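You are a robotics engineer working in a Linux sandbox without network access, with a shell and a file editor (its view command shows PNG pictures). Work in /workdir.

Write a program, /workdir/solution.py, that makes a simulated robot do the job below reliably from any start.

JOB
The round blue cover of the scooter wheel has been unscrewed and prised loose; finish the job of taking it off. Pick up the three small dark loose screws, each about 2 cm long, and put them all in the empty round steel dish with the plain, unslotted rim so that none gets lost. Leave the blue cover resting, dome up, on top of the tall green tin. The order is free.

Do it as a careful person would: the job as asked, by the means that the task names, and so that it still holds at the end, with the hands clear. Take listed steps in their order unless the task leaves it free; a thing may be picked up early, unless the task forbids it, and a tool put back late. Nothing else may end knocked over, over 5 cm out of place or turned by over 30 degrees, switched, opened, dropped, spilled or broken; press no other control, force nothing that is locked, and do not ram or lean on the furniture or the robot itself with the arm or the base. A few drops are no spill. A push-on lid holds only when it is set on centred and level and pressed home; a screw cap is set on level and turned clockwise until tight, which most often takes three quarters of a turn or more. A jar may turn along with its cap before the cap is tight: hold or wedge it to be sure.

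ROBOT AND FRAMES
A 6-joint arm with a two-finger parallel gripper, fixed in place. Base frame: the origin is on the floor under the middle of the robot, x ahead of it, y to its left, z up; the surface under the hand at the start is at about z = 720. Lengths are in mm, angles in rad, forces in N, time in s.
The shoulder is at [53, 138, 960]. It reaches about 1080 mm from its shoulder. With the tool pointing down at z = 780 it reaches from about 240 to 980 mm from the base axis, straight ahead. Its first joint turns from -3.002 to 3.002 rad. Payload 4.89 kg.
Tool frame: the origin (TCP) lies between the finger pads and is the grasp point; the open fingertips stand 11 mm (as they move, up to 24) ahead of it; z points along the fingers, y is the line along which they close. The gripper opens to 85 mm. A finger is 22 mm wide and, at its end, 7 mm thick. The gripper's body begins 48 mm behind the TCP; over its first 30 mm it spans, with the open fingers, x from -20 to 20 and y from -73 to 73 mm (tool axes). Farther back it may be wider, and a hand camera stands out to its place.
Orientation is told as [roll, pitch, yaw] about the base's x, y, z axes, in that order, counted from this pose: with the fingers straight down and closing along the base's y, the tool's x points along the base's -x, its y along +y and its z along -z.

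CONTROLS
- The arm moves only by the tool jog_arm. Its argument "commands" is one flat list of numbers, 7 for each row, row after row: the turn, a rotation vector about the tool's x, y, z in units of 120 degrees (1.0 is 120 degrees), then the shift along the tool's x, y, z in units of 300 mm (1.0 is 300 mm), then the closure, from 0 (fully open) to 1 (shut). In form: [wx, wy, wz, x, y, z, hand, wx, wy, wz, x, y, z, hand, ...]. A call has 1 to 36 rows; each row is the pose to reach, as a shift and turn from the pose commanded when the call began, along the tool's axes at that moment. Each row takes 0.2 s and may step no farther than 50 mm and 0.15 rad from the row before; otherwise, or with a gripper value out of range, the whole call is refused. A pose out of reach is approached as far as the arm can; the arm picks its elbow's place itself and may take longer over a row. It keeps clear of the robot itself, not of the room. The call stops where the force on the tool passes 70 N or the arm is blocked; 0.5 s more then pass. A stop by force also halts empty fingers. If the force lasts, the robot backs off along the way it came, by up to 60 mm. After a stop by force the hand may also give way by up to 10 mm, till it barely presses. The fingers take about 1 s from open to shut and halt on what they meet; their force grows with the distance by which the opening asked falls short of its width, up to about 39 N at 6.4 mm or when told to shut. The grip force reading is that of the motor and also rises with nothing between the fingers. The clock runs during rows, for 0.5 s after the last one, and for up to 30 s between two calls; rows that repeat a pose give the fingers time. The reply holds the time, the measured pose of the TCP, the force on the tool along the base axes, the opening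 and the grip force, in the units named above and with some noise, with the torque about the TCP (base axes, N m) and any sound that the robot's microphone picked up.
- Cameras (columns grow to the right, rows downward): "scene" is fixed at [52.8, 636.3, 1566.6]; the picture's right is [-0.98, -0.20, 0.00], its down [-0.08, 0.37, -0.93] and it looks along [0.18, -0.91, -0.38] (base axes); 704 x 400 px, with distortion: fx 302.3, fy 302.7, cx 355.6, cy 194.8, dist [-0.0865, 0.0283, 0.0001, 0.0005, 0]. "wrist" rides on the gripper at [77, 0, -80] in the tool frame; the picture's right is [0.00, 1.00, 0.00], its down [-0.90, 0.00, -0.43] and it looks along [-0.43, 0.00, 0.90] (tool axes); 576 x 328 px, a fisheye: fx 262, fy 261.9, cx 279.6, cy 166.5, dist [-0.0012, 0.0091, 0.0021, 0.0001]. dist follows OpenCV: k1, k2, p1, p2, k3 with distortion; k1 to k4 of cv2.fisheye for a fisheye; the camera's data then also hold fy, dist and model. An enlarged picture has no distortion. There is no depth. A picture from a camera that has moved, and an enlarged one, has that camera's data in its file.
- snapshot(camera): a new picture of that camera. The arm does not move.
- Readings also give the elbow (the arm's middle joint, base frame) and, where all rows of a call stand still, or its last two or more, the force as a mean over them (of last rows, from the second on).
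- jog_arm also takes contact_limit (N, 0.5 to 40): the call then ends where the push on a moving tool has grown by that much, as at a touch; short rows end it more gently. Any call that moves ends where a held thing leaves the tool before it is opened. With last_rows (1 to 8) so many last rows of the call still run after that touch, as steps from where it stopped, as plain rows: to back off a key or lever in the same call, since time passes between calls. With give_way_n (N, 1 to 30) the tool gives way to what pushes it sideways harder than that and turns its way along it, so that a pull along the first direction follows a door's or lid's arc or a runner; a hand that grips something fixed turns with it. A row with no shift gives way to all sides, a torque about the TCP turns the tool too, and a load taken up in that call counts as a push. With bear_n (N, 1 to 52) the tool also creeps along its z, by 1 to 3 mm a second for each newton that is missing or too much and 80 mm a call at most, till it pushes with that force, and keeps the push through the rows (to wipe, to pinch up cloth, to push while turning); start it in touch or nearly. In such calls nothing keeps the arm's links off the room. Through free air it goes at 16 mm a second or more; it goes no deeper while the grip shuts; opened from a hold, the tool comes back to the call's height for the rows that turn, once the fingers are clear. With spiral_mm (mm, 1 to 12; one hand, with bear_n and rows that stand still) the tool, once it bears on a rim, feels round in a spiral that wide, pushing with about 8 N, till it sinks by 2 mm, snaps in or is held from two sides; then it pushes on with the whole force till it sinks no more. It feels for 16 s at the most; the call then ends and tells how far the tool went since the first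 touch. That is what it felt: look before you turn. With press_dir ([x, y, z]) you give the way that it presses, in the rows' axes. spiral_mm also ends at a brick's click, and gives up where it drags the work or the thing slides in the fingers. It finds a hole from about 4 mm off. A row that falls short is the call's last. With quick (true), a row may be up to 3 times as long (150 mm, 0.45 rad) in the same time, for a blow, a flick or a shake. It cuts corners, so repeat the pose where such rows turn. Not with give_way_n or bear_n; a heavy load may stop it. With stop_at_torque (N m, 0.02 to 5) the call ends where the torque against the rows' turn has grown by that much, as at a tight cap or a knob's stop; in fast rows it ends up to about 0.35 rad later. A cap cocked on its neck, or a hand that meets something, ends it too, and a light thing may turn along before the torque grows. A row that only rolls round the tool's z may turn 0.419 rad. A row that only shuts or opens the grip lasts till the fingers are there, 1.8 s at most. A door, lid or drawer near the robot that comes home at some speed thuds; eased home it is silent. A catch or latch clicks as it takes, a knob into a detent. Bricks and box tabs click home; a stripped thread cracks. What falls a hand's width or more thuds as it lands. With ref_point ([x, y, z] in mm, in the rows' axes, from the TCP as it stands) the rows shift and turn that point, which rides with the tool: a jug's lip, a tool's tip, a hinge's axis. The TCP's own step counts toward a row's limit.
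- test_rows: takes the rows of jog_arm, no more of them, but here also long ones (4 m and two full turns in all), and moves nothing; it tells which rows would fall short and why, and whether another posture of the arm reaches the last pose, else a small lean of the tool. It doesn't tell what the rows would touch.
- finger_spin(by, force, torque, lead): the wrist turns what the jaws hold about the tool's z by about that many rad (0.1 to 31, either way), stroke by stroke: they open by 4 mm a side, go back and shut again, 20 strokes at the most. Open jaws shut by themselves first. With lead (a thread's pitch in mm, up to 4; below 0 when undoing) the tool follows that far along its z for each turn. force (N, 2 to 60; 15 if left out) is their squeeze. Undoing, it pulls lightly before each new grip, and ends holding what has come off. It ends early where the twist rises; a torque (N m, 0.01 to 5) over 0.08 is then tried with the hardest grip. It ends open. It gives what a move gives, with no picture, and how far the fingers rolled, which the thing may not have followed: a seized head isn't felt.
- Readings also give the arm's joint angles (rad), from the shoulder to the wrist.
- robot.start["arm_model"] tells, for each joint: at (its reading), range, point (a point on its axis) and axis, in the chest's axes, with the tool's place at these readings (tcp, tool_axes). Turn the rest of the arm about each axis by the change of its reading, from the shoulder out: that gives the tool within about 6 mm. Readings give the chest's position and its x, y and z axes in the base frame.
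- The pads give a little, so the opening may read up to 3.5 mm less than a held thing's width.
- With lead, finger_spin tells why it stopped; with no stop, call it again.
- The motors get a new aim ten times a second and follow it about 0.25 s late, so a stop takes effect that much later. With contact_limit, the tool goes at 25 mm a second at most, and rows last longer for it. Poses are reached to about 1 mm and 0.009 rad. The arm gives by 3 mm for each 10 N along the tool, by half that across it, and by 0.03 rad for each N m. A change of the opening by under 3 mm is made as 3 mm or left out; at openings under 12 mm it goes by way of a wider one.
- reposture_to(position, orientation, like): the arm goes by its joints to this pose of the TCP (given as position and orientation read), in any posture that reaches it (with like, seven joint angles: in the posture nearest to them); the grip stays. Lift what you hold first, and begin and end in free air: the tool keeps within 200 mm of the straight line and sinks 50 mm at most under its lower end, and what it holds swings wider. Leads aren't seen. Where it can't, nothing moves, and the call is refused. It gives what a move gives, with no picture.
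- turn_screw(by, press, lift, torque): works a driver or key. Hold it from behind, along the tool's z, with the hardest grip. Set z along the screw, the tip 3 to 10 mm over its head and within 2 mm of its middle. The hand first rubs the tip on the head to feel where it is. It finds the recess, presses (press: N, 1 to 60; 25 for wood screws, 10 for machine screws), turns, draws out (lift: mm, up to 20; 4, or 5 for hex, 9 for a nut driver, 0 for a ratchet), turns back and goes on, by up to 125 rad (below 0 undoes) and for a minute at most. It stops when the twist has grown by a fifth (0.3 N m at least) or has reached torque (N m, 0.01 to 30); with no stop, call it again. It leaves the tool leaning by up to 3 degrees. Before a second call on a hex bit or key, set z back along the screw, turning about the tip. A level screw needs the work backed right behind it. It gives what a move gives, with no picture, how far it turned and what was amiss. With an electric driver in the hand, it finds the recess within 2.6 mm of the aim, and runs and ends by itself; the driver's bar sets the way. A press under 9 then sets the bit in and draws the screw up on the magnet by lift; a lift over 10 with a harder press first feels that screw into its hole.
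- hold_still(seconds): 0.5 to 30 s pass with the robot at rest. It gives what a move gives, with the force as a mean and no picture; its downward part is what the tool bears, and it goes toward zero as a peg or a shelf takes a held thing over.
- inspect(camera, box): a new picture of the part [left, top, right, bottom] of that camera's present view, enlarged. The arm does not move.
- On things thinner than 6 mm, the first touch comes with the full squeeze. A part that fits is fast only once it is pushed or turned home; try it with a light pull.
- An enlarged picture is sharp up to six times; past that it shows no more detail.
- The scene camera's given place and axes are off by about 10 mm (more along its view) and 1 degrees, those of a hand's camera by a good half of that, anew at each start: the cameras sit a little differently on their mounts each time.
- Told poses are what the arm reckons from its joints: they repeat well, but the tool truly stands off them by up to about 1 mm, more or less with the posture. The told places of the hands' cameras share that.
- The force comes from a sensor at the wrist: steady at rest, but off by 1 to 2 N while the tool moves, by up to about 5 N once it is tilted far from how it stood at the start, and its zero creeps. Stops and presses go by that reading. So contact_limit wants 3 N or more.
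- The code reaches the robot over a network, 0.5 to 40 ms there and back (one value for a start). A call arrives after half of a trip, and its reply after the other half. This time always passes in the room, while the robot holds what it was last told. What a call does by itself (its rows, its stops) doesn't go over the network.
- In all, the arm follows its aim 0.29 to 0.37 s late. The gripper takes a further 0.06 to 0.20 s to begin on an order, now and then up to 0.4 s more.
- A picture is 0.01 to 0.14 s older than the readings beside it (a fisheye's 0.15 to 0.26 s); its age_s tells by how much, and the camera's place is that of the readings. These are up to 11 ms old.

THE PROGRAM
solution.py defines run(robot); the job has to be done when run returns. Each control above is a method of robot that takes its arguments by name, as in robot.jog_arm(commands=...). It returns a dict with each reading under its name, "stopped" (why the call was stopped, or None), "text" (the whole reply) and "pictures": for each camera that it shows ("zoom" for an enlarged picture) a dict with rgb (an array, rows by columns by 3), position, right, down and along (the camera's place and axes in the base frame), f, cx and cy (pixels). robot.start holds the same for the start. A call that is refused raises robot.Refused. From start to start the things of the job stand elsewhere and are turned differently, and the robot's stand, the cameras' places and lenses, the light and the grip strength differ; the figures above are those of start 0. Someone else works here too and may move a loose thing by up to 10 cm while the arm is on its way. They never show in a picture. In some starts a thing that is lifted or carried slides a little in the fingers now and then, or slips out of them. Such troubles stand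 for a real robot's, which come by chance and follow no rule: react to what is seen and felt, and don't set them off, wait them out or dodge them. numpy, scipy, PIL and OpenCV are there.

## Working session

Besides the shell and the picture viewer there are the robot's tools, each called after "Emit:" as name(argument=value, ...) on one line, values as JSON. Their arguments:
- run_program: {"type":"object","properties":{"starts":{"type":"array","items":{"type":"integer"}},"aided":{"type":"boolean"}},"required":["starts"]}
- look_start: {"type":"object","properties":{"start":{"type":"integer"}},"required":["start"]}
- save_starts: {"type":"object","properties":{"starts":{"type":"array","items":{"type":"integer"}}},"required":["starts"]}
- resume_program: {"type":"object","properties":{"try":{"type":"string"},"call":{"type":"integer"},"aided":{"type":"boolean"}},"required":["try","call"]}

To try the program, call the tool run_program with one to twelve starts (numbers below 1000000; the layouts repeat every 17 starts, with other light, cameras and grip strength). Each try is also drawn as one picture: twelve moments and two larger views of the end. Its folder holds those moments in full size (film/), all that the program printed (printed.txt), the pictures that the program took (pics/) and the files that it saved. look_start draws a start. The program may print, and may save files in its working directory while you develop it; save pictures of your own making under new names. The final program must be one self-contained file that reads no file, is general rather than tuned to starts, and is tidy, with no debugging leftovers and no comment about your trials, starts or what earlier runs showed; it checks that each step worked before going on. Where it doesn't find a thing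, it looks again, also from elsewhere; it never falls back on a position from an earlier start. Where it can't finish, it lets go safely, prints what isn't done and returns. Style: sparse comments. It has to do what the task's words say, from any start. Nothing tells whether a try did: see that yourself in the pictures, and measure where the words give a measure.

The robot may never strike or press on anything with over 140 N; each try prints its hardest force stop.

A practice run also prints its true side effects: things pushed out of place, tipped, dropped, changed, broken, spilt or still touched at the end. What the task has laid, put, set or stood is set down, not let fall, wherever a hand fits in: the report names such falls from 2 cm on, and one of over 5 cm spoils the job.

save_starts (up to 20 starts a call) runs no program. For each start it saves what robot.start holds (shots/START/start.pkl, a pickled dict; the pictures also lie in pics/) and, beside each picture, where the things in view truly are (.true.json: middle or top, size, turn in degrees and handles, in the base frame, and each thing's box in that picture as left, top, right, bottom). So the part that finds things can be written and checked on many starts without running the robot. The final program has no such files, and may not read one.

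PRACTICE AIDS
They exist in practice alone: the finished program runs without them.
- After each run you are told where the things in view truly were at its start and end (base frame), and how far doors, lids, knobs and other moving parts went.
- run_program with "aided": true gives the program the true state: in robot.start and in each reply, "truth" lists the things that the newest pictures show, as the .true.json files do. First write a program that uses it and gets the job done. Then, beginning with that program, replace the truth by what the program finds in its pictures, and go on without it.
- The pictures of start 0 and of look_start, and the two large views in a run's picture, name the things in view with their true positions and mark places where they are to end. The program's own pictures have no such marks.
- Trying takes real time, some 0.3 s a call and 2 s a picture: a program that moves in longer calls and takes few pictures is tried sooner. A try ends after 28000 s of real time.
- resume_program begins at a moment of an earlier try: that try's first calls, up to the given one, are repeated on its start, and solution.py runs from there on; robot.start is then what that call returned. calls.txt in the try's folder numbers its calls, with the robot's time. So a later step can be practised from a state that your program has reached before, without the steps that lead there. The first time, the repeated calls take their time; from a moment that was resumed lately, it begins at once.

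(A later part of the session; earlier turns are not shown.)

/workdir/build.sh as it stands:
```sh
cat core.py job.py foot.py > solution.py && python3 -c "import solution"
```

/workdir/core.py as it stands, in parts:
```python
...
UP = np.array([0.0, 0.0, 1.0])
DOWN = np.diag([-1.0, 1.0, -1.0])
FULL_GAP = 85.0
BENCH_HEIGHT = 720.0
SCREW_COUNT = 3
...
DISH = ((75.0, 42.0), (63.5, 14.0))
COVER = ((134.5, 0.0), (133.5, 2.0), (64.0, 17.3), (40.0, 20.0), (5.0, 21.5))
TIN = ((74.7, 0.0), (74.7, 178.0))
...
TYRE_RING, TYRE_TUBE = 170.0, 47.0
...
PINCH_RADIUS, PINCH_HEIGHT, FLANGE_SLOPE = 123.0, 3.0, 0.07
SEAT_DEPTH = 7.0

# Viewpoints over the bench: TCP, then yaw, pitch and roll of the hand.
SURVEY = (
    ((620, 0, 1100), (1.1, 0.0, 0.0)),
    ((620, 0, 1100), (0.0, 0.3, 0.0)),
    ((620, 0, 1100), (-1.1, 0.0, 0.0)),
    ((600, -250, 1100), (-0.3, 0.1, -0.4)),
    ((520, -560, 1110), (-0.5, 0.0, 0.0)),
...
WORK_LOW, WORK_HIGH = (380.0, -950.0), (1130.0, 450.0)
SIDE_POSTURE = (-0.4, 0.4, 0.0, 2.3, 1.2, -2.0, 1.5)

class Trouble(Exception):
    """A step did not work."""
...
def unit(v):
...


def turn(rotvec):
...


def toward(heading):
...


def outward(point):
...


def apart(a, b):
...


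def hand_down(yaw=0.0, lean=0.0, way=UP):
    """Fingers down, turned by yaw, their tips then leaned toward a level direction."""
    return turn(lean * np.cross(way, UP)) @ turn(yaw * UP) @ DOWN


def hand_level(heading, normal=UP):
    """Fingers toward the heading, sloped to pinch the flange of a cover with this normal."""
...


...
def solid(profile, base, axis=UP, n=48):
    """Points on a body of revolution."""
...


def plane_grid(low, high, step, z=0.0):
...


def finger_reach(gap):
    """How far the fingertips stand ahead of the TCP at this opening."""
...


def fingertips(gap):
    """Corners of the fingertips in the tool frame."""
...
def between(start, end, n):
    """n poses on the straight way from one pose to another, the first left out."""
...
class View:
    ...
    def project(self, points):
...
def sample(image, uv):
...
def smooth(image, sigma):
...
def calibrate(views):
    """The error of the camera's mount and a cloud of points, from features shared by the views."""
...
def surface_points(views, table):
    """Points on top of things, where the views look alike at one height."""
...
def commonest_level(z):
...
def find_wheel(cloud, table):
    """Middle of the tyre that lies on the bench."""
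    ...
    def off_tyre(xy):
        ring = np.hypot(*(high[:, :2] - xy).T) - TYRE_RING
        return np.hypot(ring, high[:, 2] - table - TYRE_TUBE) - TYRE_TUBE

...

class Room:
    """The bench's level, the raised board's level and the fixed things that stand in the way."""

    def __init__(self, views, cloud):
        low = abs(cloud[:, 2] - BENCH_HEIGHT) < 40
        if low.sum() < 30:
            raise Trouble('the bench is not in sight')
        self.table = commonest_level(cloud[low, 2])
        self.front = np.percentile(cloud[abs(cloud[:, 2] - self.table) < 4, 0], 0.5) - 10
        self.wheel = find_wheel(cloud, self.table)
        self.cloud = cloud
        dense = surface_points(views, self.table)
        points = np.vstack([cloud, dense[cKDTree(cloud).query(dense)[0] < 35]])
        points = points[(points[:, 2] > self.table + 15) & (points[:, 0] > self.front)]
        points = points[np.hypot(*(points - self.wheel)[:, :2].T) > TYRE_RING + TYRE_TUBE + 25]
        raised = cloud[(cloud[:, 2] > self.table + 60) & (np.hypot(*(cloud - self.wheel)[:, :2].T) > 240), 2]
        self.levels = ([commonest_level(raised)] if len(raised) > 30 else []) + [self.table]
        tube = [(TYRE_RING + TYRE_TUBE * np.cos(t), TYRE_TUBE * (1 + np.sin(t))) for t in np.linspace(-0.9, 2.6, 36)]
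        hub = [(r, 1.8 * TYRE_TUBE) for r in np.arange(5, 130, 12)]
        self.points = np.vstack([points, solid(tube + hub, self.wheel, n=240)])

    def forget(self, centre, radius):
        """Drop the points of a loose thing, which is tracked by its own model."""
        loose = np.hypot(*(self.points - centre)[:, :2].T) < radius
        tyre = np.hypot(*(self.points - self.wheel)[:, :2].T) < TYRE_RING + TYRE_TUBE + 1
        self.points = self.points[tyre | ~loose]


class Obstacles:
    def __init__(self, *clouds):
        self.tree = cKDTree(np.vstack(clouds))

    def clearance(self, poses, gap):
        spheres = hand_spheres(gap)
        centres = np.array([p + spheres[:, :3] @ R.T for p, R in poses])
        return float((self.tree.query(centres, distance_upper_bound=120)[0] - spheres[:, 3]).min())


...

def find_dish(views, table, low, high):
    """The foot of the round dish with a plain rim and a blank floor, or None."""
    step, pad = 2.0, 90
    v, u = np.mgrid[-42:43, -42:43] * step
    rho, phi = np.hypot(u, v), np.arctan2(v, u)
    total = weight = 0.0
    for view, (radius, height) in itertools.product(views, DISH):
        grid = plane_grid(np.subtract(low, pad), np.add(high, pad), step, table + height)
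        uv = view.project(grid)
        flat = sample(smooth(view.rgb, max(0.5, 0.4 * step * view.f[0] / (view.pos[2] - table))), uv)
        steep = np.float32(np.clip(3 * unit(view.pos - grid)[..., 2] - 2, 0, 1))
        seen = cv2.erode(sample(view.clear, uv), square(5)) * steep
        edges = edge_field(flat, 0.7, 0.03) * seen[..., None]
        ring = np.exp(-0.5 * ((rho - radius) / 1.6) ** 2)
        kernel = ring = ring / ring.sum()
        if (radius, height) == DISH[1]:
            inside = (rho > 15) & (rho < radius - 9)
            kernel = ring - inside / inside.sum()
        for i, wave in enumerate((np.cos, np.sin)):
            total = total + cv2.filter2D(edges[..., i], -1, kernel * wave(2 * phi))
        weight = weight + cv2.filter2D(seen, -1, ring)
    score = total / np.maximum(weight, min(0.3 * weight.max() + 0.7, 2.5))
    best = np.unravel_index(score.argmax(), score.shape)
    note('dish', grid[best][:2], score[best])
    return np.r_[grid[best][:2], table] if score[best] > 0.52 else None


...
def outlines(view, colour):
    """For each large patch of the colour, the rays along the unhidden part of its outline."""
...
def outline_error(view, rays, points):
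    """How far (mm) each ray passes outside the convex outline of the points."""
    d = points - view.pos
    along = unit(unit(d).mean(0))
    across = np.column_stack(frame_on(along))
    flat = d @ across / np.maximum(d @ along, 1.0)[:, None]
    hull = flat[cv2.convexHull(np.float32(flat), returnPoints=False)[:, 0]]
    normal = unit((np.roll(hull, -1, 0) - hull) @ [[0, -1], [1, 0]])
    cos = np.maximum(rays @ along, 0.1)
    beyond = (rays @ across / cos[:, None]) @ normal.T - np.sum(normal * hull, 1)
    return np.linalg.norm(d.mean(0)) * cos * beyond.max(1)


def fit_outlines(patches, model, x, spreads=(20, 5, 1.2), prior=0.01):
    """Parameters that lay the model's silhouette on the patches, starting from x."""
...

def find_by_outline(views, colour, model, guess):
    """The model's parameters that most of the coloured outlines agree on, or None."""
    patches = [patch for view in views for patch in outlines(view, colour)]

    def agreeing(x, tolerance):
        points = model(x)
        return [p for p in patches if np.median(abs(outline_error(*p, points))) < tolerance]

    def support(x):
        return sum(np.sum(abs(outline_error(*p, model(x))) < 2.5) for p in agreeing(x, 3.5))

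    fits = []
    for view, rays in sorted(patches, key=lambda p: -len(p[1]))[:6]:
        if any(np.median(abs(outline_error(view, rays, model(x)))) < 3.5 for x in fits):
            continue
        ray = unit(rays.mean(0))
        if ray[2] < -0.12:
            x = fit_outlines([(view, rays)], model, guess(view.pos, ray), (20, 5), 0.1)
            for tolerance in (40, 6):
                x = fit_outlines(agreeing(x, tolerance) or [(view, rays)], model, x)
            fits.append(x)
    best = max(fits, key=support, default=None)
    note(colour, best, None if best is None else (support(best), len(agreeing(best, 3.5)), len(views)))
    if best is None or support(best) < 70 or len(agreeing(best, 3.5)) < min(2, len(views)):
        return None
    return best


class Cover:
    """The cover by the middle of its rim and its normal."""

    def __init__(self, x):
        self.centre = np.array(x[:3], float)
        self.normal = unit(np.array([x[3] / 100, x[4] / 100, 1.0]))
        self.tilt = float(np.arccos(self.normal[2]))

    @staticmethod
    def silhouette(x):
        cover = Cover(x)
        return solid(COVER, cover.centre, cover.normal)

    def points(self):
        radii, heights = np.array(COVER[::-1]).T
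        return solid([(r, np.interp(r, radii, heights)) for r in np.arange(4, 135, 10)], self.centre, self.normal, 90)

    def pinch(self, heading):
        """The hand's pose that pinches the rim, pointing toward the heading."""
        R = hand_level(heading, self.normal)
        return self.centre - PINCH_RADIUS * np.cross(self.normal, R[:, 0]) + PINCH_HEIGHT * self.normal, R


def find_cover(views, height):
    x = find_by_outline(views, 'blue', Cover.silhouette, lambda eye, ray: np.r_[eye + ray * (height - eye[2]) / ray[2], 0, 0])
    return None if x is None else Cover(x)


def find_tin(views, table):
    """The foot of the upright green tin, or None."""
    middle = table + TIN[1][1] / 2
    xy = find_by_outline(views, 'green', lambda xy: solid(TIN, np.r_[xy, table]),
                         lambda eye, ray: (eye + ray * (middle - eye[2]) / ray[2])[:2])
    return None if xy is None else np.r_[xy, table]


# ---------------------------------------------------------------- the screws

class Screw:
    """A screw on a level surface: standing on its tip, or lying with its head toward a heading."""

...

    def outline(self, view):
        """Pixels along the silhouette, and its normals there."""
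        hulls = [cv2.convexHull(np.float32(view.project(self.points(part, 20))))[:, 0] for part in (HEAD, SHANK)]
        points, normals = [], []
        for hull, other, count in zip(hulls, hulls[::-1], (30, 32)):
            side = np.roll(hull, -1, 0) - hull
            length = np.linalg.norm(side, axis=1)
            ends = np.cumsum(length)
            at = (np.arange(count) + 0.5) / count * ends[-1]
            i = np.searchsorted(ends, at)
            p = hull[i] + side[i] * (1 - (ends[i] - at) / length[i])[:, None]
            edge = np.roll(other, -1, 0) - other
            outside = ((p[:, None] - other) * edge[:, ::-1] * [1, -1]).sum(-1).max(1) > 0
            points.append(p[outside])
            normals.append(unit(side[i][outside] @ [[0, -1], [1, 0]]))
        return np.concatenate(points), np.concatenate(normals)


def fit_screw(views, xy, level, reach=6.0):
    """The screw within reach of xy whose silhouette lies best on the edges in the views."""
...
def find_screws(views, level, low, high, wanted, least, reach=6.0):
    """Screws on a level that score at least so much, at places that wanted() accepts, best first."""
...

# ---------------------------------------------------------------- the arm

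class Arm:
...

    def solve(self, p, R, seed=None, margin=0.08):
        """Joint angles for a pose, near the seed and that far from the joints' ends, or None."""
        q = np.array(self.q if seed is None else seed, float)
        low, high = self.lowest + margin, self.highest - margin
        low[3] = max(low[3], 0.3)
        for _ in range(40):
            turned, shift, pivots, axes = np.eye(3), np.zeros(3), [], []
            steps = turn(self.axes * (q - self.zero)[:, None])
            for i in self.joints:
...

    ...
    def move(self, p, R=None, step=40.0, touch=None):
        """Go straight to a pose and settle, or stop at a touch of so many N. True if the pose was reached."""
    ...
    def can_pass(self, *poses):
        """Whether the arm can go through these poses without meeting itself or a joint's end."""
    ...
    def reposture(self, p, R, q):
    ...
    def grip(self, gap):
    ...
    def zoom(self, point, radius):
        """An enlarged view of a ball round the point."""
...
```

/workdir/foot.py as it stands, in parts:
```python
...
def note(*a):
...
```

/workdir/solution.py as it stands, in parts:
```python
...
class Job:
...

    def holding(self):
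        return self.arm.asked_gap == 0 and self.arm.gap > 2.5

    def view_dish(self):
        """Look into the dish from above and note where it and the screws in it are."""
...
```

View /workdir/v/a.png

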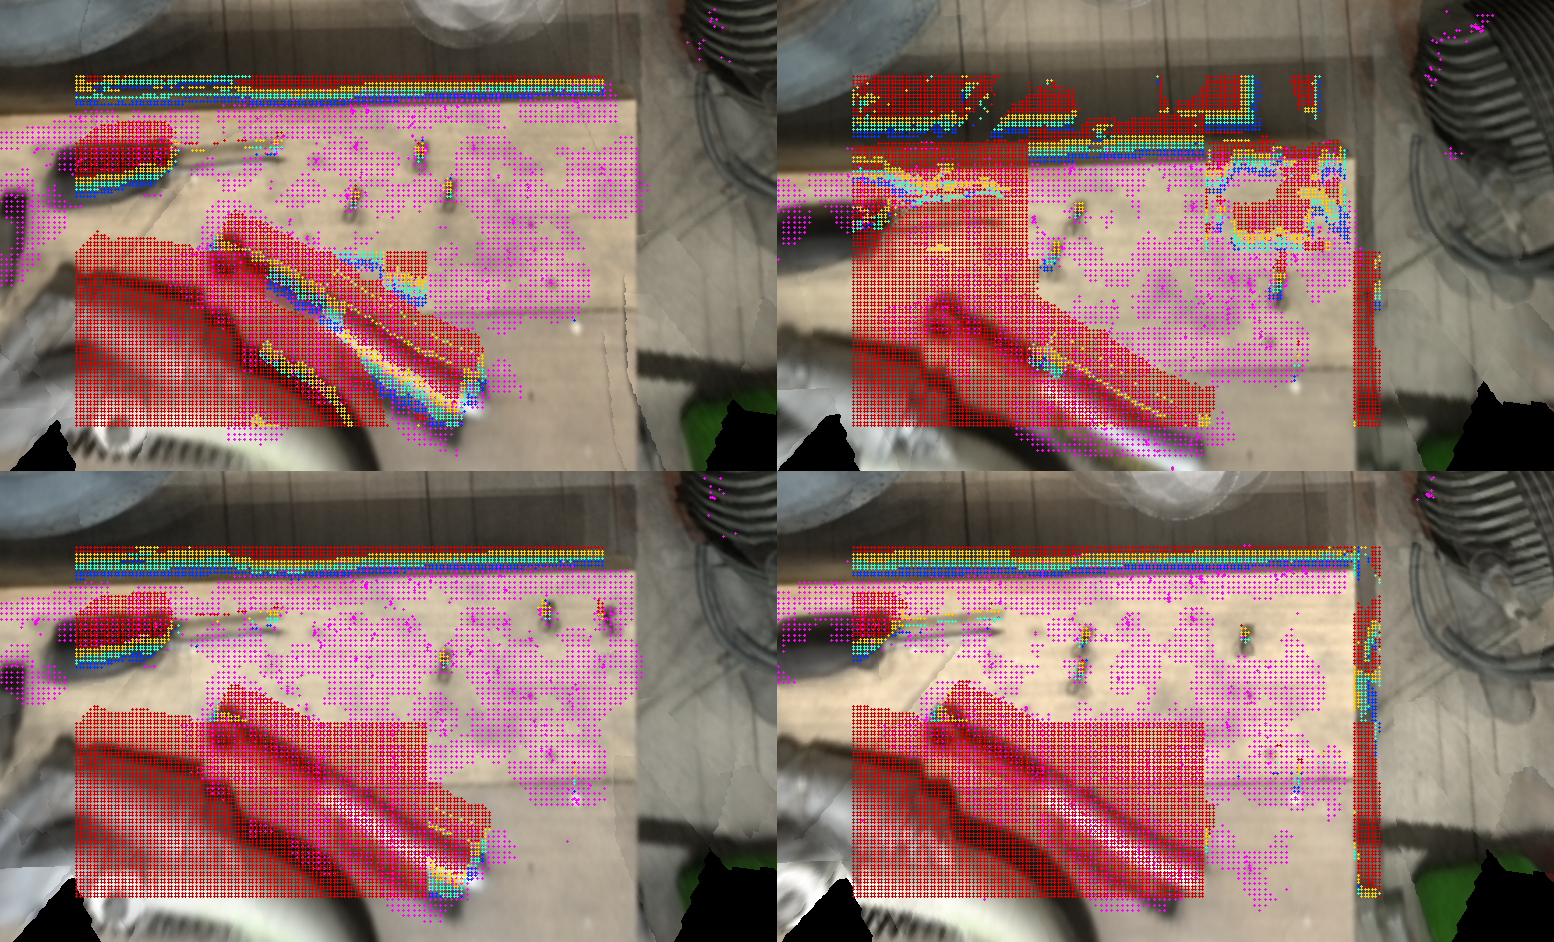

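```bash
cd /workdir && cp core.py core_v1.py && cp job.py job_v1.py && python3 - <<'E'
import re
s=open('core.py').read()

# room
a=s.index('class Room:'); b=s.index('class Obstacles:')
s=s[:a]+'''class Room:
    """The levels of the bench and of the raised board, and what stands in the way."""

    def __init__(self, views, cloud):
        low = abs(cloud[:, 2] - BENCH_HEIGHT) < 40
        if low.sum() < 30:
            raise Trouble('the bench is not in sight')
        self.cloud = cloud
        self.table = commonest_level(cloud[low, 2])
        self.front = np.percentile(self.on_level(self.table)[:, 0], 0.5) - 10
        self.wheel = find_wheel(cloud, self.table)
        raised = cloud[(cloud[:, 2] > self.table + 60) & (ranges(cloud, self.wheel) > 240), 2]
        self.board = commonest_level(raised) if len(raised) > 30 else self.table

        # Matches by likeness alone count only next to matched features.
        dense = surface_points(views, self.table)
        flat = dense[(abs(dense[:, 2] - self.board) < 7) & (cKDTree(cloud).query(dense)[0] < 35)]
        tall = dense[cKDTree(cloud[abs(cloud[:, 2] - self.board) > 30]).query(dense)[0] < 35]
        things = np.vstack([cloud, tall, flat, flat - 20 * UP])
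        self.things = things[(things[:, 2] > self.table + 15) & (things[:, 0] > self.front)]
        self.forget(self.wheel, TYRE_RING + TYRE_TUBE + 25)
        tube = [(TYRE_RING + TYRE_TUBE * np.cos(t), TYRE_TUBE * (1 + np.sin(t))) for t in np.linspace(-0.9, 2.6, 36)]
        hub = [(r, 1.8 * TYRE_TUBE) for r in np.arange(5, 130, 12)]
        self.tyre = solid(tube + hub, self.wheel, n=240)

    def on_level(self, level):
        return self.cloud[abs(self.cloud[:, 2] - level) < 4]

    def forget(self, centre, radius):
        """Drop the points of a thing that has a model of its own."""
        self.things = self.things[ranges(self.things, centre) > radius]


'''+s[b:]
s=s.replace('''def hand_down(''','''def ranges(points, centre):
    return np.hypot(points[..., 0] - centre[0], points[..., 1] - centre[1])


def hand_down(''',1)
s=s.replace("ring = np.hypot(*(high[:, :2] - xy).T) - TYRE_RING\n        return np.hypot(ring, high","return np.hypot(ranges(high, xy) - TYRE_RING, high")
s=s.replace("def find_dish(views, table, low, high):","def find_dish(views, table, low, high, least=0.52):").replace("score[best] > 0.52","score[best] > least")
s=s.replace("return np.linalg.norm(d.mean(0)) * cos * beyond.max(1)","return max(np.linalg.norm(d.mean(0)), 200.0) * cos * beyond.max(1)")

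a=s.index('def find_by_outline('); b=s.index('class Cover:')
s=s[:a]+'''def find_by_outline(views, colour, model, height, placed, expected):
    """The model's parameters that most of the coloured outlines agree on, or None.

    Fits start from the expected parameters and from placed(point), for each patch's point at the height.
    """
    patches = [patch for view in views for patch in outlines(view, colour)]

    def agreeing(x, tolerance):
        points = model(x)
        return [p for p in patches if np.median(abs(outline_error(*p, points))) < tolerance]

    def support(x):
        return sum(np.sum(abs(outline_error(*p, model(x))) < 2.5) for p in agreeing(x, 3.5))

    def refine(x):
        for tolerance in (25, 6):
            x = fit_outlines(agreeing(x, tolerance), model, x)
        return x

    fits = [] if expected is None else [refine(expected)]
    for view, rays in sorted(patches, key=lambda p: -len(p[1]))[:6]:
        ray = unit(rays.mean(0))
        explained = any(np.median(abs(outline_error(view, rays, model(x)))) < 3.5 for x in fits)
        if ray[2] < -0.12 and not explained:
            guess = placed(view.pos + ray * (height - view.pos[2]) / ray[2])
            fits.append(refine(fit_outlines([(view, rays)], model, guess, (20, 5), 0.1)))
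    best = max(fits, key=support, default=None)
    note(colour, best, None if best is None else (support(best), len(agreeing(best, 3.5)), len(views)))
    if best is None or support(best) < 70 or len(agreeing(best, 3.5)) < min(2, len(views)):
        return None
    return best


'''+s[b:]

a=s.index('class Cover:'); b=s.index('# ---------------------------------------------------------------- the screws')
s=s[:a]+'''class Cover:
    """The cover by the middle of its rim and its normal."""

    def __init__(self, centre, normal=UP):
        self.centre, self.normal = np.array(centre, float), unit(normal)
        self.tilt = float(np.arccos(min(self.normal[2], 1.0)))

    def silhouette(self):
        return solid(COVER, self.centre, self.normal)

    def points(self):
        radii, heights = np.array(COVER[::-1]).T
        return solid([(r, np.interp(r, radii, heights)) for r in np.arange(4, 135, 10)], self.centre, self.normal, 90)

    def pinch(self, heading):
        """The hand's pose that pinches the rim, pointing toward the heading."""
        R = hand_level(heading, self.normal)
        return self.centre - PINCH_RADIUS * np.cross(self.normal, R[:, 0]) + PINCH_HEIGHT * self.normal, R


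def find_cover(views, height, expected=None):
    """The cover, looked for at about that height and round an expected middle, or None."""
    def cover(x):
        return Cover(x[:3], np.r_[x[3:], 100.0])

    x = find_by_outline(views, 'blue', lambda x: cover(x).silhouette(), height, lambda point: np.r_[point, 0, 0],
                        None if expected is None else np.r_[expected, 0, 0])
    return None if x is None else cover(x)


def fit_held_cover(view, cover):
    """The cover, turned about the fingers as the view shows it."""
    def turned(angles):
        swing = turn(angles / 100)
        return Cover(view.tcp + swing @ (cover.centre - view.tcp), swing @ cover.normal)

    patches = [p for p in outlines(view, 'blue') if np.median(abs(outline_error(*p, cover.silhouette()))) < 25]
    return turned(fit_outlines(patches, lambda angles: turned(angles).silhouette(), np.zeros(3), (6, 1.2), 0.3))


def find_tin(views, table, expected=None):
    """The foot of the upright green tin, or None."""
    xy = find_by_outline(views, 'green', lambda xy: solid(TIN, np.r_[xy, table]), table + TIN[1][1] / 2,
                         lambda point: point[:2], None if expected is None else expected[:2])
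    return None if xy is None else np.r_[xy, table]


'''+s[b:]

s=s.replace('''    def outline(self, view):
        """Pixels along''','''    def grasp(self, R):
        """For the hand turned so: the TCP, the opening, and how far the pads overlap the head."""
        head = self.centre + 7 * self.axis
        across = (self.points() - head) @ R[:, 1]
        middle, gap = head + R[:, 1] * (across.min() + across.max()) / 2, np.ptp(across) + 16
        lowest = (np.vstack([fingertips(12.0), fingertips(gap)]) @ R.T)[:, 2].min()
        z = self.level + (5.0 if self.standing else 0.7) - lowest
        x = np.linspace(-9, 9, 19)
        depth = (middle[2] - z - R[2, 0] * x) / R[2, 2]
        bite = np.minimum(finger_reach(12.0) - depth, 11 - abs(x))
        i = np.argmax(np.minimum(bite, 8) - 0.05 * abs(x))
        return middle - R[:, 0] * x[i] - R[:, 2] * depth[i], float(gap), bite[i]

    def outline(self, view):
        """Pixels along''',1)

s=s.replace('''# ---------------------------------------------------------------- the arm
''','''def clutter_round(screw, views):
    """Points on what lies next to the screw: where no view shows the bare surface."""
    grid = plane_grid(screw.centre - 54, screw.centre + 54, 3.0, screw.level)
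    ring = abs(ranges(grid, screw.centre) - 22) < 7
    layers = np.array([grid + height * UP for height in (0, 6, 13, 20)])
    shown, bare = np.zeros((2, *layers.shape[:3]), bool)
    for view in views:
        log = smooth(np.log(view.rgb + 12.0), 3.0)
        colour, seen = (np.array([sample(image, view.project(at)) for at in layers]) for image in (log, view.clear))
        off = colour - np.median(colour[0][ring], 0)
        shown |= seen > 0
        bare |= (seen > 0) & (abs(off).max(-1) + np.ptp(off, axis=-1) < 0.4)
    points = layers[1:][np.logical_and.accumulate(shown & ~bare)[1:]]
    return points[ranges(points, screw.centre) > 14]


# ---------------------------------------------------------------- the arm
''',1)
open('core.py','w').write(s)
E
cat > job.py <<'E'


# ---------------------------------------------------------------- the job

class Bench:
    """What is known of the workplace, and safe ways through it."""

    def __init__(self, arm):
        self.arm = arm
        self.room = self.dish = self.cover = self.tin = None
        self.screws = []

    def survey(self):
        """Look over the bench, calibrate the hand camera and find the things of the job."""
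        arm, views = self.arm, []
        arm.move([arm.p[0], arm.p[1], max(arm.p[2], 1100)], DOWN)
        for shift in ((0, 0, 0), (-35, 45, 0), (30, -50, 20)):
            for tcp, (yaw, pitch, roll) in SURVEY:
                arm.move(np.add(tcp, shift), turn(yaw * UP) @ Rot.from_euler('xy', [roll, pitch]).as_matrix() @ DOWN)
                views.append(arm.look())
            try:
                arm.mount, cloud = calibrate(views)
                room = self.room = Room(views, cloud)
                break
            except Trouble:
                continue
        else:
            raise Trouble('the bench could not be made out')
        note('room', arm.mount, room.table, room.board, room.wheel, room.front, len(cloud))
        self.dish = find_dish(views, room.table, WORK_LOW, WORK_HIGH)
        self.cover = find_cover(views, room.table + 2 * TYRE_TUBE)
        self.tin = find_tin(views, room.table)
        for centre, radius in ((self.dish, 90), (self.tin, 100), (self.cover and self.cover.centre, 150)):
            if centre is not None:
                room.forget(centre, radius)
        return views

    def obstacles(self, *more, over=0.0, cover=True):
        clouds = [self.room.things[self.room.things[:, 2] > over], self.room.tyre, *more]
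        if self.dish is not None:
            clouds.append(solid(np.linspace(DISH[0], DISH[1], 6), self.dish, n=120))
        if self.tin is not None:
            radius, height = TIN[1]
            wall = [(radius, h) for h in np.arange(0, height, 10)]
            clouds.append(solid(wall + [(r, height) for r in np.arange(radius, 0, -10)], self.tin))
        if cover and self.cover is not None:
            clouds.append(self.cover.points())
        return Obstacles(*clouds)

    def within_reach(self, p, R):
        """The point, drawn toward the robot as far as the arm needs."""
        pulled = (p - pull * outward(p) for pull in range(0, 300, 20))
        return next((q for q in pulled if self.arm.solve(q, R) is not None), p)

    def travel(self, p, R, *avoid, step=40.0):
        """Go to a pose in free air, rising over what stands in between. True on arrival."""
        arm, obstacles = self.arm, self.obstacles(*avoid, *[screw.points() for screw in self.screws])
        gap = max(arm.gap, arm.asked_gap)
        needed = min(24.0, obstacles.clearance([arm.pose, (p, R)], gap) - 1)
        routes = []
        for rise in (None, 0, 40, 80, 130, 180):
            route = [(p, R)]
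            if rise is not None:
                z = max(arm.p[2], p[2]) + rise
                route = [(self.within_reach(np.r_[q[:2], z], S), S) for q, S in (arm.pose, (p, R))] + route
            way = [pose for a, b in zip([arm.pose] + route, route) for pose in between(a, b, 25)]
            routes.append((min(obstacles.clearance(way, gap), needed), route))
            if routes[-1][0] >= needed:
                break
        *stations, _ = max(routes, key=lambda entry: entry[0])[1]
        for q, S in stations:
            if min(np.linalg.norm(q - arm.p), np.linalg.norm(q - p)) > 2 and not arm.move(q, S, step) and arm.stopped:
                return False
        return arm.move(p, R, step)

    def aim_at(self, spot, distance, swing=0.0, lean=0.15):
        """Bring the camera about that far from the spot, facing it; swing walks round it."""
        arm, obstacles = self.arm, self.obstacles()
        eye, along = arm.view.tool.T @ (arm.view.pos - arm.view.tcp), arm.view.tool.T @ arm.view.axes[:, 2]
        heading = np.arctan2(spot[1], spot[0]) + swing
        options = itertools.product((0.0, 0.2, -0.2, 0.4, 0.6), (0, 50, 100, 170, 250))
        for more, farther in sorted(options, key=lambda option: 300 * abs(option[0]) + option[1]):
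            R = hand_down(heading, lean + more, toward(heading))
            p = spot - R @ (eye + along * (distance + farther))
            if obstacles.clearance([(p, R)], arm.asked_gap) > 35 and arm.solve(p, R) is not None:
                return self.travel(p, R)
        return False

    def views_of(self, spot, distance, swings, lean=0.15):
        return [self.arm.look() for swing in swings if self.aim_at(spot, distance, swing, lean)]

    def spots(self, near=None):
        """Places to look at that cover the bench, beginning with a likely one."""
        spots = plane_grid((560, -780), (900, 300), 250.0, self.room.table).reshape(-1, 3)
        spots = sorted(spots, key=lambda spot: apart(spot, self.arm.p if near is None else near))
        return spots if near is None else [np.r_[near[:2], self.room.table]] + spots


class ScrewTask:
    """Put the loose screws into the dish."""

    def __init__(self, bench):
        self.bench, self.arm, self.room = bench, bench.arm, bench.room
        self.in_dish, self.doubtful, self.misses, self.leads = [], [], [], []
        self.carried = self.stored = 0

    def run(self, views):
        arm = self.arm
        self.list_screws(views, self.room.board, WORK_LOW, WORK_HIGH, 0.55)
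        if self.bench.dish is None:
            self.view_dish()
        for _ in range(15):
            arm.grip(FULL_GAP)
            screw, views = self.next_screw()
            held = self.pick(screw, views)
            if held is None:
                self.leads.append(screw.centre)
                continue
            try:
                delivered = self.deliver(held)
            finally:
                if arm.holding():
                    self.put_back(screw, held)
            place, self.carried, self.stored = arm.p, self.carried + 1, self.stored + delivered
            arm.grip(FULL_GAP)
            before = len(self.in_dish)
            self.view_dish()
            self.stored = max(self.stored, len(self.in_dish))
            note('stored', self.stored, len(self.in_dish))
            if min(self.carried, len(self.in_dish)) >= SCREW_COUNT:
                return
            if len(self.in_dish) <= before:
                self.leads.append(place)

    def list_screws(self, views, level, low, high, least):
        """Note the screws outside the dish that the views suggest on a level."""
        dish, surface = self.bench.dish, cKDTree(self.room.on_level(level)[:, :2])

        def wanted(xy):
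            outside = dish is None or level > dish[2] or apart(xy, dish) > DISH[0][0]
            new = all(other.level != level or apart(xy, other.centre) > 10 for other in self.doubtful)
            return outside and new and np.hypot(*xy) < 1150 and surface.query(xy)[0] < 150

        low, high = np.maximum(low, surface.mins - 80), np.minimum(high, surface.maxes + 80)
        found = find_screws(views, level, low, high, wanted, least) if views and all(high > low) else []
        self.bench.screws = sorted(found[:SCREW_COUNT], key=lambda screw: len(self.missed_at(screw)))

    def missed_at(self, screw):
        return [R for centre, R in self.misses if apart(centre, screw.centre) < 15]

    def search_spots(self):
        """Where a screw was last in the hand, then the board, then the bench."""
        board = self.room.on_level(self.room.board)
        edge = np.percentile(board[:, 0], 2)
        leads = self.leads[::-1][:3]
        spots = [np.r_[lead[:2], self.room.board] for lead in leads[:1] if lead[0] > edge - 20]
        spots += [np.r_[lead[:2], self.room.table] for lead in leads if lead[0] < edge + 20]
        spots += [np.array([edge + 80, y, self.room.board]) for y in np.percentile(board[:, 1], [70, 20])]
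        return spots + self.bench.spots(self.bench.dish)

    def look_closely(self, screw):
        """The screw as two enlarged views from different sides show it, and those views."""
        views = [self.arm.zoom(screw.centre, 60) for swing in (-0.7, 0.7)
                 if self.bench.aim_at(screw.centre, 270.0, swing)]
        seen = fit_screw(views, screw.centre, screw.level, 8.0)
        note('confirm', screw.centre, screw.score, seen.centre, seen.heading, seen.score)
        return seen, views

    def next_screw(self):
        """A screw outside the dish with close views of it; the search widens until one is found."""
        bench = self.bench
        for spot in [None] + self.search_spots():
            if spot is not None:
                views = bench.views_of(spot, 300.0, (-0.5, 0.0, 0.5))
                self.list_screws(views, spot[2], spot[:2] - 230, spot[:2] + 230, 0.45)
            while bench.screws:
                screw, views = self.look_closely(bench.screws.pop(0))
                if screw.score > 0.58:
                    return screw, views
                if screw.score > 0.3:
                    self.doubtful.append(screw)
        raise Trouble('no other loose screw was found')

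    @staticmethod
    def hover(p, R):
        return p + 30 * UP - 25 * R[:, 2]

    def plan_grasp(self, screw, clutter):
        """The hand's turn that takes the screw most surely, or None."""
        tall = self.bench.obstacles(over=screw.level + 30)
        low = Obstacles(clutter, [screw.centre - 100 * UP])
        radial, missed = np.arctan2(screw.centre[1], screw.centre[0]), self.missed_at(screw)
        if screw.standing:
            yaws = [(radial + d, 0.0) for d in np.arange(-8, 9) * np.pi / 16]
        else:
            square_on = radial + (screw.heading - radial + np.pi / 2) % np.pi - np.pi / 2
            skews = ((0.0, 0), (-0.25, 3), (0.25, 3), (-0.5, 8), (0.5, 8), (np.pi / 2, 12))
            yaws = [(square_on + skew + flip, cost) for skew, cost in skews for flip in (0, -np.pi, np.pi)]
        leans = [(0.0, 0)] + list(itertools.product((0.12, 0.24, 0.38, 0.55, 0.72), range(3)))
        options = []
        for (yaw, cost), (lean, way) in itertools.product(yaws, leans):
            R = hand_down(yaw, lean, toward((radial, yaw, yaw + np.pi)[way]))
            p, gap, bite = screw.grasp(R)
            poses = between((self.hover(p, R), R), (p, R), 8)
            room = tall.clearance(poses, gap)
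            if abs(yaw - radial) < 2.6 and bite > 2 and room > 0:
                cost += 15 * lean + 25 * abs(R[2, 1]) + 1.5 * abs(yaw - radial) - 4 * min(bite, 5)
                cost += 14 * sum(Rot.from_matrix(R.T @ S).magnitude() < 0.4 for S in missed)
                cost -= 0.7 * min(room, 20) + np.interp(low.clearance(poses, gap), (-3, 2, 10), (-22, 0, 6))
                options.append((cost, p, R))
        for _, p, R in sorted(options, key=lambda option: option[0]):
            if all(self.arm.solve(q, R) is not None for q in (p + 10 * outward(p), self.hover(p, R), p + 35 * UP)):
                note('grasp', p, R[:, 2], R[:, 1], screw.grasp(R)[1:], tall.clearance([(p, R)], 28), low.clearance([(p, R)], 28))
                return R
        return None

    def pick(self, screw, views):
        """Take the screw and lift it; its points in the tool frame, or None."""
        arm, clutter = self.arm, clutter_round(screw, views)
        R = self.plan_grasp(screw, clutter)
        if R is None:
            self.doubtful.append(screw)
            return None
        self.misses.append((screw.centre, R))
        p, gap, _ = screw.grasp(R)
        arm.grip(gap)
        if not self.bench.travel(self.hover(p, R), R, screw.points(), clutter):
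            return None
        view = arm.zoom(screw.centre, 30)
        note('hover', fit_screw([view], screw.centre, screw.level, 5.0).score)
        if fit_screw([view], screw.centre, screw.level, 5.0).score < 0.48:
            return None
        screw = fit_screw(views + [view], screw.centre, screw.level, 3.0)
        p = screw.grasp(R)[0]
        arm.move(p + 24 * UP, R, 20.0)
        if not arm.move(p, R, 8.0, touch=5.0) and np.linalg.norm(arm.p - p) > 2.5:
            arm.move(self.hover(p, R), R, 15.0)
            return None
        arm.grip(0.0)
        note('closed', screw.centre, screw.heading, screw.score, arm.p - p, arm.gap)
        held = (screw.points() - arm.p) @ arm.R
        if not 3.5 < arm.gap < 23:
            arm.grip(gap)
        arm.move(p + 35 * UP, R, 15.0)
        return held if arm.holding() else None

    def view_dish(self):
        """Look into the dish from above and note where it and the screws in it are."""
        bench, arm = self.bench, self.arm
        for spot in bench.spots(bench.dish):
            bench.aim_at(spot + 20 * UP, 330.0, lean=-0.1)
            dish = find_dish([arm.look()], self.room.table, spot[:2] - 200, spot[:2] + 200)
            if dish is not None:
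                break
        else:
            raise Trouble('the steel dish was not found')
        bench.dish, self.in_dish, radius = dish, [], DISH[0][0]
        for swing in (0.0, -0.9, 0.9):
            bench.aim_at(dish + 20 * UP, 330.0, swing, -0.1)
            found = find_screws([arm.zoom(dish + 20 * UP, 85)], dish[2] + DISH[1][1], dish[:2] - radius,
                                dish[:2] + radius, lambda xy: apart(xy, dish) < radius, 0.48, 9.0)
            self.in_dish = max(self.in_dish, found, key=len)
            if len(self.in_dish) >= self.stored:
                return

    @staticmethod
    def release_pose(held, R, spot):
        """The TCP at which the held screw, or else a fingertip, is just over the spot."""
        lowest = (np.vstack([held, fingertips(np.ptp(held[:, 1]) + 12)]) @ R.T)[:, 2].min()
        return np.r_[(spot - R @ held.mean(0))[:2], spot[2] + 0.7 - lowest]

    def plan_release(self, held, blocked):
        """The pose that sets the held screw on a free part of the dish's floor."""
        floor, gap = self.bench.dish + DISH[1][1] * UP, np.ptp(held[:, 1]) + 12
        obstacles = self.bench.obstacles(*[screw.points() for screw in self.in_dish])
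        shifts = [np.zeros(3)] + [r * toward(a) for r in (15, 30) for a in np.arange(10) * np.pi / 5]
        options = []
        for shift, yaw, lean in itertools.product(shifts, (0.0, -0.6, 0.6), (0.0, 0.2, 0.4)):
            R = hand_down(np.arctan2(floor[1], floor[0]) + yaw, lean, outward(floor))
            p = self.release_pose(held, R, floor + shift)
            room = obstacles.clearance(between((p - 110 * R[:, 2], R), (p, R), 8), gap)
            cost = 15 * lean + 2 * abs(yaw) - 0.02 * np.linalg.norm(shift) - min(room, 14)
            options.append((cost + 20 * sum(apart(p, q) < 14 for q in blocked), p, R))
        for _, p, R in sorted(options, key=lambda option: option[0]):
            if self.arm.solve(p, R) is not None:
                note('release', p, R[:, 2], obstacles.clearance([(p, R)], gap))
                return p, R
        raise Trouble('the dish is out of reach')

    def dish_in_place(self):
        dish = self.bench.dish
        seen = find_dish([self.arm.look()], dish[2], dish[:2] - 30, dish[:2] + 30, 0.28)
        return seen is not None and apart(seen, dish) < 8

    def deliver(self, held):
        """Set the held screw down in the dish. False if it left the fingers before that."""
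        arm, blocked = self.arm, []
        for _ in range(5):
            p, R = self.plan_release(held, blocked)
            above, released = p - 110 * R[:, 2], False
            if self.bench.travel(above, R, step=30.0):
                if arm.move(p - 45 * R[:, 2], R, 25.0) and self.dish_in_place() and arm.move(p - 18 * R[:, 2], R, 15.0):
                    arm.move(p, R, 6.0, touch=4.0)
                    released = arm.holding() and np.linalg.norm(arm.p - p) < 13
                    blocked.append(p)
                note('set down', released, arm.p - p, arm.gap)
                if released:
                    arm.grip(arm.gap + 12)
                arm.move(above, R, 20.0)
            if arm.holding():
                self.view_dish()
            if not arm.holding():
                return released
        raise Trouble('the screw could not be set down in the dish')

    def put_back(self, screw, held):
        arm, R = self.arm, self.misses[-1][1]
        p = self.release_pose(held, R, np.r_[screw.centre[:2], screw.level])
        self.bench.travel(self.hover(p, R), R, step=25.0)
        arm.move(p, R, 6.0, touch=4.0)
        arm.grip(arm.gap + 12)
        arm.move(self.hover(p, R), R, 15.0)


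class CoverTask:
    """Take the cover by its rim with a level hand and rest it on the tin."""

    def __init__(self, bench):
        self.bench, self.arm, self.room = bench, bench.arm, bench.room
        self.seat_height = self.room.table + TIN[1][1] - SEAT_DEPTH
        self.upright = self.arm.q
        self.placed = False

    def run(self):
        arm, bench = self.arm, self.bench
        for _ in range(6):
            self.locate()
            if self.is_seated(15):
                return
            heading = self.pinch()
            if heading is None:
                continue
            home = arm.pose
            try:
                self.carry_to_tin(heading)
            finally:
                if arm.holding():
                    self.put_back(home)
            self.look_after_carry()
        if bench.cover is not None and bench.tin is not None:
            self.is_seated(15)

    def is_seated(self, tolerance):
        """Note whether the cover rests on the tin; True if it does so within the tolerance of the middle."""
        cover, tin = self.bench.cover, self.bench.tin
        note('result', cover.centre - tin, cover.centre[2] - self.seat_height, cover.tilt)
        self.placed = apart(cover.centre, tin) < 45 and abs(cover.centre[2] - self.seat_height) < 12 and cover.tilt < 0.17
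        return self.placed and apart(cover.centre, tin) < tolerance

    def locate(self):
        """Look from above for whichever of the cover and the tin is not known."""
        bench, table = self.bench, self.room.table
        for spot in bench.spots(self.room.wheel - (0, 200, 0)):
            if bench.cover is None or bench.tin is None:
                self.turn_hand_down()
                views = bench.views_of(spot + 100 * UP, 400.0, (-0.6, 0.0, 0.6), 0.0)
                bench.cover = bench.cover or find_cover(views, table + 2 * TYRE_TUBE)
                bench.tin = find_tin(views, table) if bench.tin is None else bench.tin
        if bench.cover is None or bench.tin is None:
            raise Trouble('the cover or the green tin was not found')

    def turn_hand_down(self):
        arm = self.arm
        if arm.q[5] < 0:
            arm.move(np.r_[arm.p[:2], max(arm.p[2], 1060)])
            if not any(arm.reposture(np.array(p, float), DOWN, self.upright) for p in TURNING_PLACES):
                raise Trouble('the hand cannot be turned down')

    def turn_hand_level(self, heading):
        """Go to where the level hand overlooks the cover, with the wrist flipped. True on arrival."""
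        arm, R = self.arm, hand_level(heading)
        p = self.overlook(self.bench.cover.centre, heading, 190)
        p[2] = max(p[2], 1020)
        if arm.q[5] < 0:
            return arm.move(np.r_[arm.p[:2], max(arm.p[2], 980)]) and arm.move(p, R)
        q = arm.solve(p, R, SIDE_POSTURE)
        return q is not None and any(self.bench.travel(np.array(start, float), DOWN) and arm.reposture(p, R, q)
                                     for start in TURNING_PLACES)

    @staticmethod
    def overlook(centre, heading, height):
        return centre - 185 * toward(heading) + height * UP

    def view_from_side(self, centre, heading, heights):
        views = []
        for height in heights:
            self.arm.move(self.overlook(centre, heading, height), hand_level(heading))
            views.append(self.arm.look())
        return views

    def pinch_headings(self, cover):
        """Headings from which the rim can be pinched, those with most room under it first."""
        top = plane_grid((self.room.front, cover.centre[1] - 450), cover.centre + 450, 8.0, self.room.table)
        obstacles, options = self.bench.obstacles(top.reshape(-1, 3), cover=False), []
        for heading in np.arange(-1.7, 1.2, 0.05):
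            p, R = cover.pinch(heading)
            room = obstacles.clearance(between((p - 50 * R[:, 2], R), (p, R), 5), COVER_GAP)
            q = self.arm.solve(p - 50 * R[:, 2], R, SIDE_POSTURE, 0.06)
            if room > -2 and q is not None and q[5] < -0.3 and self.arm.solve(p, R, q) is not None:
                options.append((min(room, 12) - 60 * max(q[3] - 2.7, 0) - abs(heading + 0.8), heading))
        note('headings', sorted(options, reverse=True)[:4])
        return [heading for _, heading in sorted(options, reverse=True)]

    def pinch(self):
        """Take the cover by its rim. The heading it is held from, or None."""
        arm, bench = self.arm, self.bench
        heading = next((h for h in self.pinch_headings(bench.cover)[:6] if self.turn_hand_level(h)), None)
        if heading is None:
            raise Trouble('no part of the rim of the cover can be reached')
        arm.grip(FULL_GAP)
        centre = bench.cover.centre
        cover = bench.cover = find_cover(self.view_from_side(centre, heading, (170, 85)), centre[2], centre)
        if cover is None or apart(cover.centre, centre) > 25:
            return None
        for heading in self.pinch_headings(cover)[:12]:
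            p, R = cover.pinch(heading)
            before = p - 48 * R[:, 2]
            if arm.can_pass((before + 45 * UP, R), (before, R), (p, R)):
                break
        else:
            raise Trouble('the arm cannot pass to the rim of the cover')
        arm.grip(COVER_GAP)
        arm.move(before + 45 * UP, R, 25.0)
        if arm.move(before, R, 15.0, touch=10.0):
            arm.move(p, R, 8.0, touch=6.0)
        note('at rim', heading, arm.p - p)
        if np.linalg.norm(arm.p - p) < 9:
            arm.grip(0.0)
            note('pinched', arm.gap)
            if arm.holding() and arm.gap < 10:
                return heading
        self.let_go()
        return None

    def let_go(self):
        arm = self.arm
        arm.grip(COVER_GAP)
        arm.move(arm.p - 58 * arm.R[:, 2], step=12.0)
        arm.move(arm.p + 70 * UP, step=25.0)

    def seat_heading(self, heading):
        """The heading, near the given one, that leaves the hand most room at the tin."""
        seat = Cover(np.r_[self.bench.tin[:2], self.seat_height])
        obstacles, options = Obstacles(self.room.things, self.room.tyre), []
        for h in np.arange(-1.5, 0.3, 0.1):
            p, R = seat.pinch(h)
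            qs = [self.arm.solve(q, R, SIDE_POSTURE, 0.15) for q in (p + 70 * UP, p - 65 * R[:, 2])]
            if all(q is not None and q[5] < -0.4 for q in qs):
                room = obstacles.clearance(between((p - 60 * R[:, 2], R), (p, R), 3), COVER_GAP)
                options.append((min(room, 40) - 10 * abs(h - heading), h))
        return max(options)[1] if options else heading

    def carry_to_tin(self, heading):
        """Carry the pinched cover over and set it down on the tin, unless it leaves the fingers."""
        arm, bench = self.arm, self.bench
        p, R = Cover(np.zeros(3)).pinch(heading)
        centre, normal = R.T @ -p, R.T @ UP

        def carry(xy, height, heading, step=20.0, touch=None):
            """Bring the cover's middle that high over its seat, with the cover level."""
            R = hand_level(heading)
            R = turn(np.cross(R @ normal, UP)) @ R
            arm.move(np.r_[xy[:2], self.seat_height + height] - R @ centre, R, step, touch)
            return arm.holding()

        def look():
            """A new view, which also tells how the cover now sits in the fingers."""
            nonlocal centre, normal
            cover = fit_held_cover(arm.look(), Cover(arm.p + arm.R @ centre, arm.R @ normal))
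            note('held', cover.centre, cover.normal, arm.gap)
            centre, normal = arm.R.T @ (cover.centre - arm.p), arm.R.T @ cover.normal
            return arm.view

        arm.move(arm.p + 25 * UP, step=8.0)
        if not arm.holding() or not carry(bench.cover.centre, 60, heading):
            return
        look()
        heading = self.seat_heading(heading)
        for shift in ((0, 0, 0), (0, 130, 0), (-110, -60, 0), (90, -90, 0)):
            for _ in range(3):
                if not carry(bench.tin + shift, 60, heading):
                    return
                tin = find_tin([look()], self.room.table, bench.tin)
                if tin is None:
                    break
                moved, shift = apart(tin, bench.tin + shift) > 6, np.zeros(3)
                bench.tin = tin if moved else (tin + bench.tin) / 2
                if not moved:
                    if carry(bench.tin, 22, heading, 10.0):
                        look()
                        carry(bench.tin, -1.5, heading, 5.0, 5.0)
                        note('seated', arm.p + arm.R @ centre, arm.gap)
                        self.let_go()
                    return
        bench.tin = None

    def put_back(self, home):
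        arm, (p, R) = self.arm, home
        arm.move(np.r_[arm.p[:2], self.seat_height + 65], step=15.0)
        arm.move(np.r_[p[:2], self.seat_height + 65], R, 20.0)
        arm.move(p + 20 * UP, R, 15.0)
        arm.move(p, R, 5.0, 6.0)
        self.let_go()

    def look_after_carry(self):
        """See where the cover is now, from where the hand let go of it or lost it."""
        arm, bench = self.arm, self.bench
        heading, seated = np.arctan2(arm.R[1, 2], arm.R[0, 2]), arm.asked_gap > 0
        centre = arm.p + (PINCH_RADIUS + 58) * toward(heading) - 70 * UP
        arm.grip(FULL_GAP)
        views = self.view_from_side(centre, heading, (70, 150))
        bench.cover = find_cover(views, centre[2] if seated else self.room.table + TYRE_TUBE, centre)
        tin = find_tin(views, self.room.table, bench.tin)
        bench.tin = bench.tin if tin is None else tin


def run(robot):
    bench = Bench(Arm(robot))
    try:
        views = bench.survey()
    except (Trouble, robot.Refused) as trouble:
        print(f'Nothing is done: {trouble}.')
        return
    screws, cover = ScrewTask(bench), CoverTask(bench)
    for step in (lambda: screws.run(views), cover.run):
        try:
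            step()
        except (Trouble, robot.Refused) as trouble:
            print(f'Gave up a step: {trouble}.')
    if screws.stored < SCREW_COUNT:
        print(f'Not done: only {screws.stored} of {SCREW_COUNT} screws are in the dish.')
    if not cover.placed:
        print('Not done: the cover is not resting on the green tin.')
    if screws.stored >= SCREW_COUNT and cover.placed:
        print('Done: the screws are in the dish and the cover rests on the tin.')
E
python3 - <<'E'
s=open('/workdir/core.py').read()
s=s.replace("SEAT_DEPTH = 7.0\n","SEAT_DEPTH = 7.0\nCOVER_GAP = 32.0\n")
s=s.replace("SIDE_POSTURE = (","TURNING_PLACES = ((520, -50, 1120), (560, -200, 1150))\nSIDE_POSTURE = (")
s=s.replace('''    def solve(self, p, R, seed''','''    def holding(self):
        return self.asked_gap == 0 and self.gap > 2.5

    def solve(self, p, R, seed''')
open('/workdir/core.py','w').write(s)
E
sh build.sh
cat > t4.py <<'E'
from off import *
import re
for run in ['006_start0']+[f'007_start{i}' for i in range(1,9)]:
    L,V,mount,cloud=survey(run)
    txt=open(f'runs/{run}/notes.txt').read()
    table=float(re.search(r'room \[.*?\] \(.*?, (.*?)\)',txt).group(1))
    c=S.find_cover(V,table+94); t=S.find_tin(V,table)
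    F=[view(e) for e in L[-2:]]
    exp=np.r_[t[:2],891]
    a=S.find_cover(F,891,exp); b=S.find_cover(F,891)
    h=view(L[-3]); hd=np.arctan2(h.tool[1,2],h.tool[0,2]); p,R=S.Cover(np.zeros(3)).pinch(hd)
    k=S.fit_held_cover(h,S.Cover(h.tcp-h.tool@R.T@p,h.tool@R.T@S.UP))
    print(run,c.centre.round(1),t.round(1),a.centre.round(1),round(a.tilt,2),b and b.centre.round(1),'held',k.centre.round(1),k.normal.round(3),(h.tcp-p).round(1),S.find_tin([h],table,t).round(1))
E
python3 t4.py
```

```text
006_start0 [ 500.8 -289.6  812.9] [ 510.9 -751.7  719.9] [ 510.7 -751.8  890.4] 0.0 [ 510.7 -751.8  890.4] held [ 514.8 -750.9  935.6] [-0.009  0.006  1.   ] [ 514.1 -751.3  934.4] [ 511.7 -753.9  719.9]
007_start1 [ 499.9 -290.6  814.8] [ 510.5 -730.3  720.6] [ 510.6 -730.4  891.7] 0.05 [ 510.6 -730.4  891.7] held [ 515.9 -725.6  940.6] [-0.012  0.028  1.   ] [ 509.6 -730.   936.9] [ 510.2 -727.8  720.6]
007_start2 [ 500.6 -289.   813.6] [ 549.7 -752.8  719.7] [ 548.6 -752.9  890.5] 0.01 [ 548.6 -752.9  890.5] held [ 550.6 -752.4  931.8] [ 0.013 -0.02   1.   ] [ 551.4 -752.   934.8] [ 548.4 -752.6  719.7]
007_start3 [ 499.2 -339.   813. ] [ 504.4 -753.7  720.3] [ 504.5 -758.3  890.5] 0.05 [ 504.5 -758.3  890.5] held [ 503.3 -754.   936.9] [ 0.004 -0.002  1.   ] [ 503.6 -753.8  937.4] [ 503.2 -754.9  720.3]
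007_start4 [ 499.6 -289.5  814.4] [ 506.5 -670.   722. ] [ 507.4 -671.7  889.8] 0.02 [ 507.4 -671.7  889.8] held [ 507.  -669.5  936.8] [0.004 0.006 1.   ] [ 506.5 -669.8  936.4] [ 505.  -670.2  722. ]
007_start5 [ 550.6 -290.2  813.1] [ 568.2 -685.7  719.6] [ 569.  -686.8  890.8] 0.05 [ 569.  -686.8  890.8] held [ 566.5 -687.1  936.3] [-0.007  0.01   1.   ] [ 569.1 -684.6  934.8] [ 569.9 -686.3  719.6]
007_start6 [ 498.1 -339.1  815. ] [ 547.4 -749.1  720.9] [ 546.8 -751.1  889.9] 0.01 [ 546.8 -751.1  889.9] held [ 544.9 -750.2  936.1] [ 0.002 -0.004  1.   ] [ 545.  -750.1  936.6] [ 545.6 -749.8  720.9]
007_start7 [ 549.4 -339.7  813.9] [ 577.4 -715.4  719.9] [ 576.6 -714.6  890.8] 0.0 [ 576.6 -714.6  890.8] held [ 577.5 -715.4  936.5] [-0.006  0.016  1.   ] [ 577.4 -715.5  934.6] [ 577.1 -715.4  719.9]
007_start8 [ 550.6 -290.3  814. ] [ 554.3 -712.9  720.8] [ 555.5 -713.3  890.4] 0.04 [ 555.5 -713.3  890.4] held [ 555.3 -710.5  939.8] [-0.015  0.015  1.   ] [ 552.7 -713.   937.1] [ 555.2 -713.5  720.8]
```

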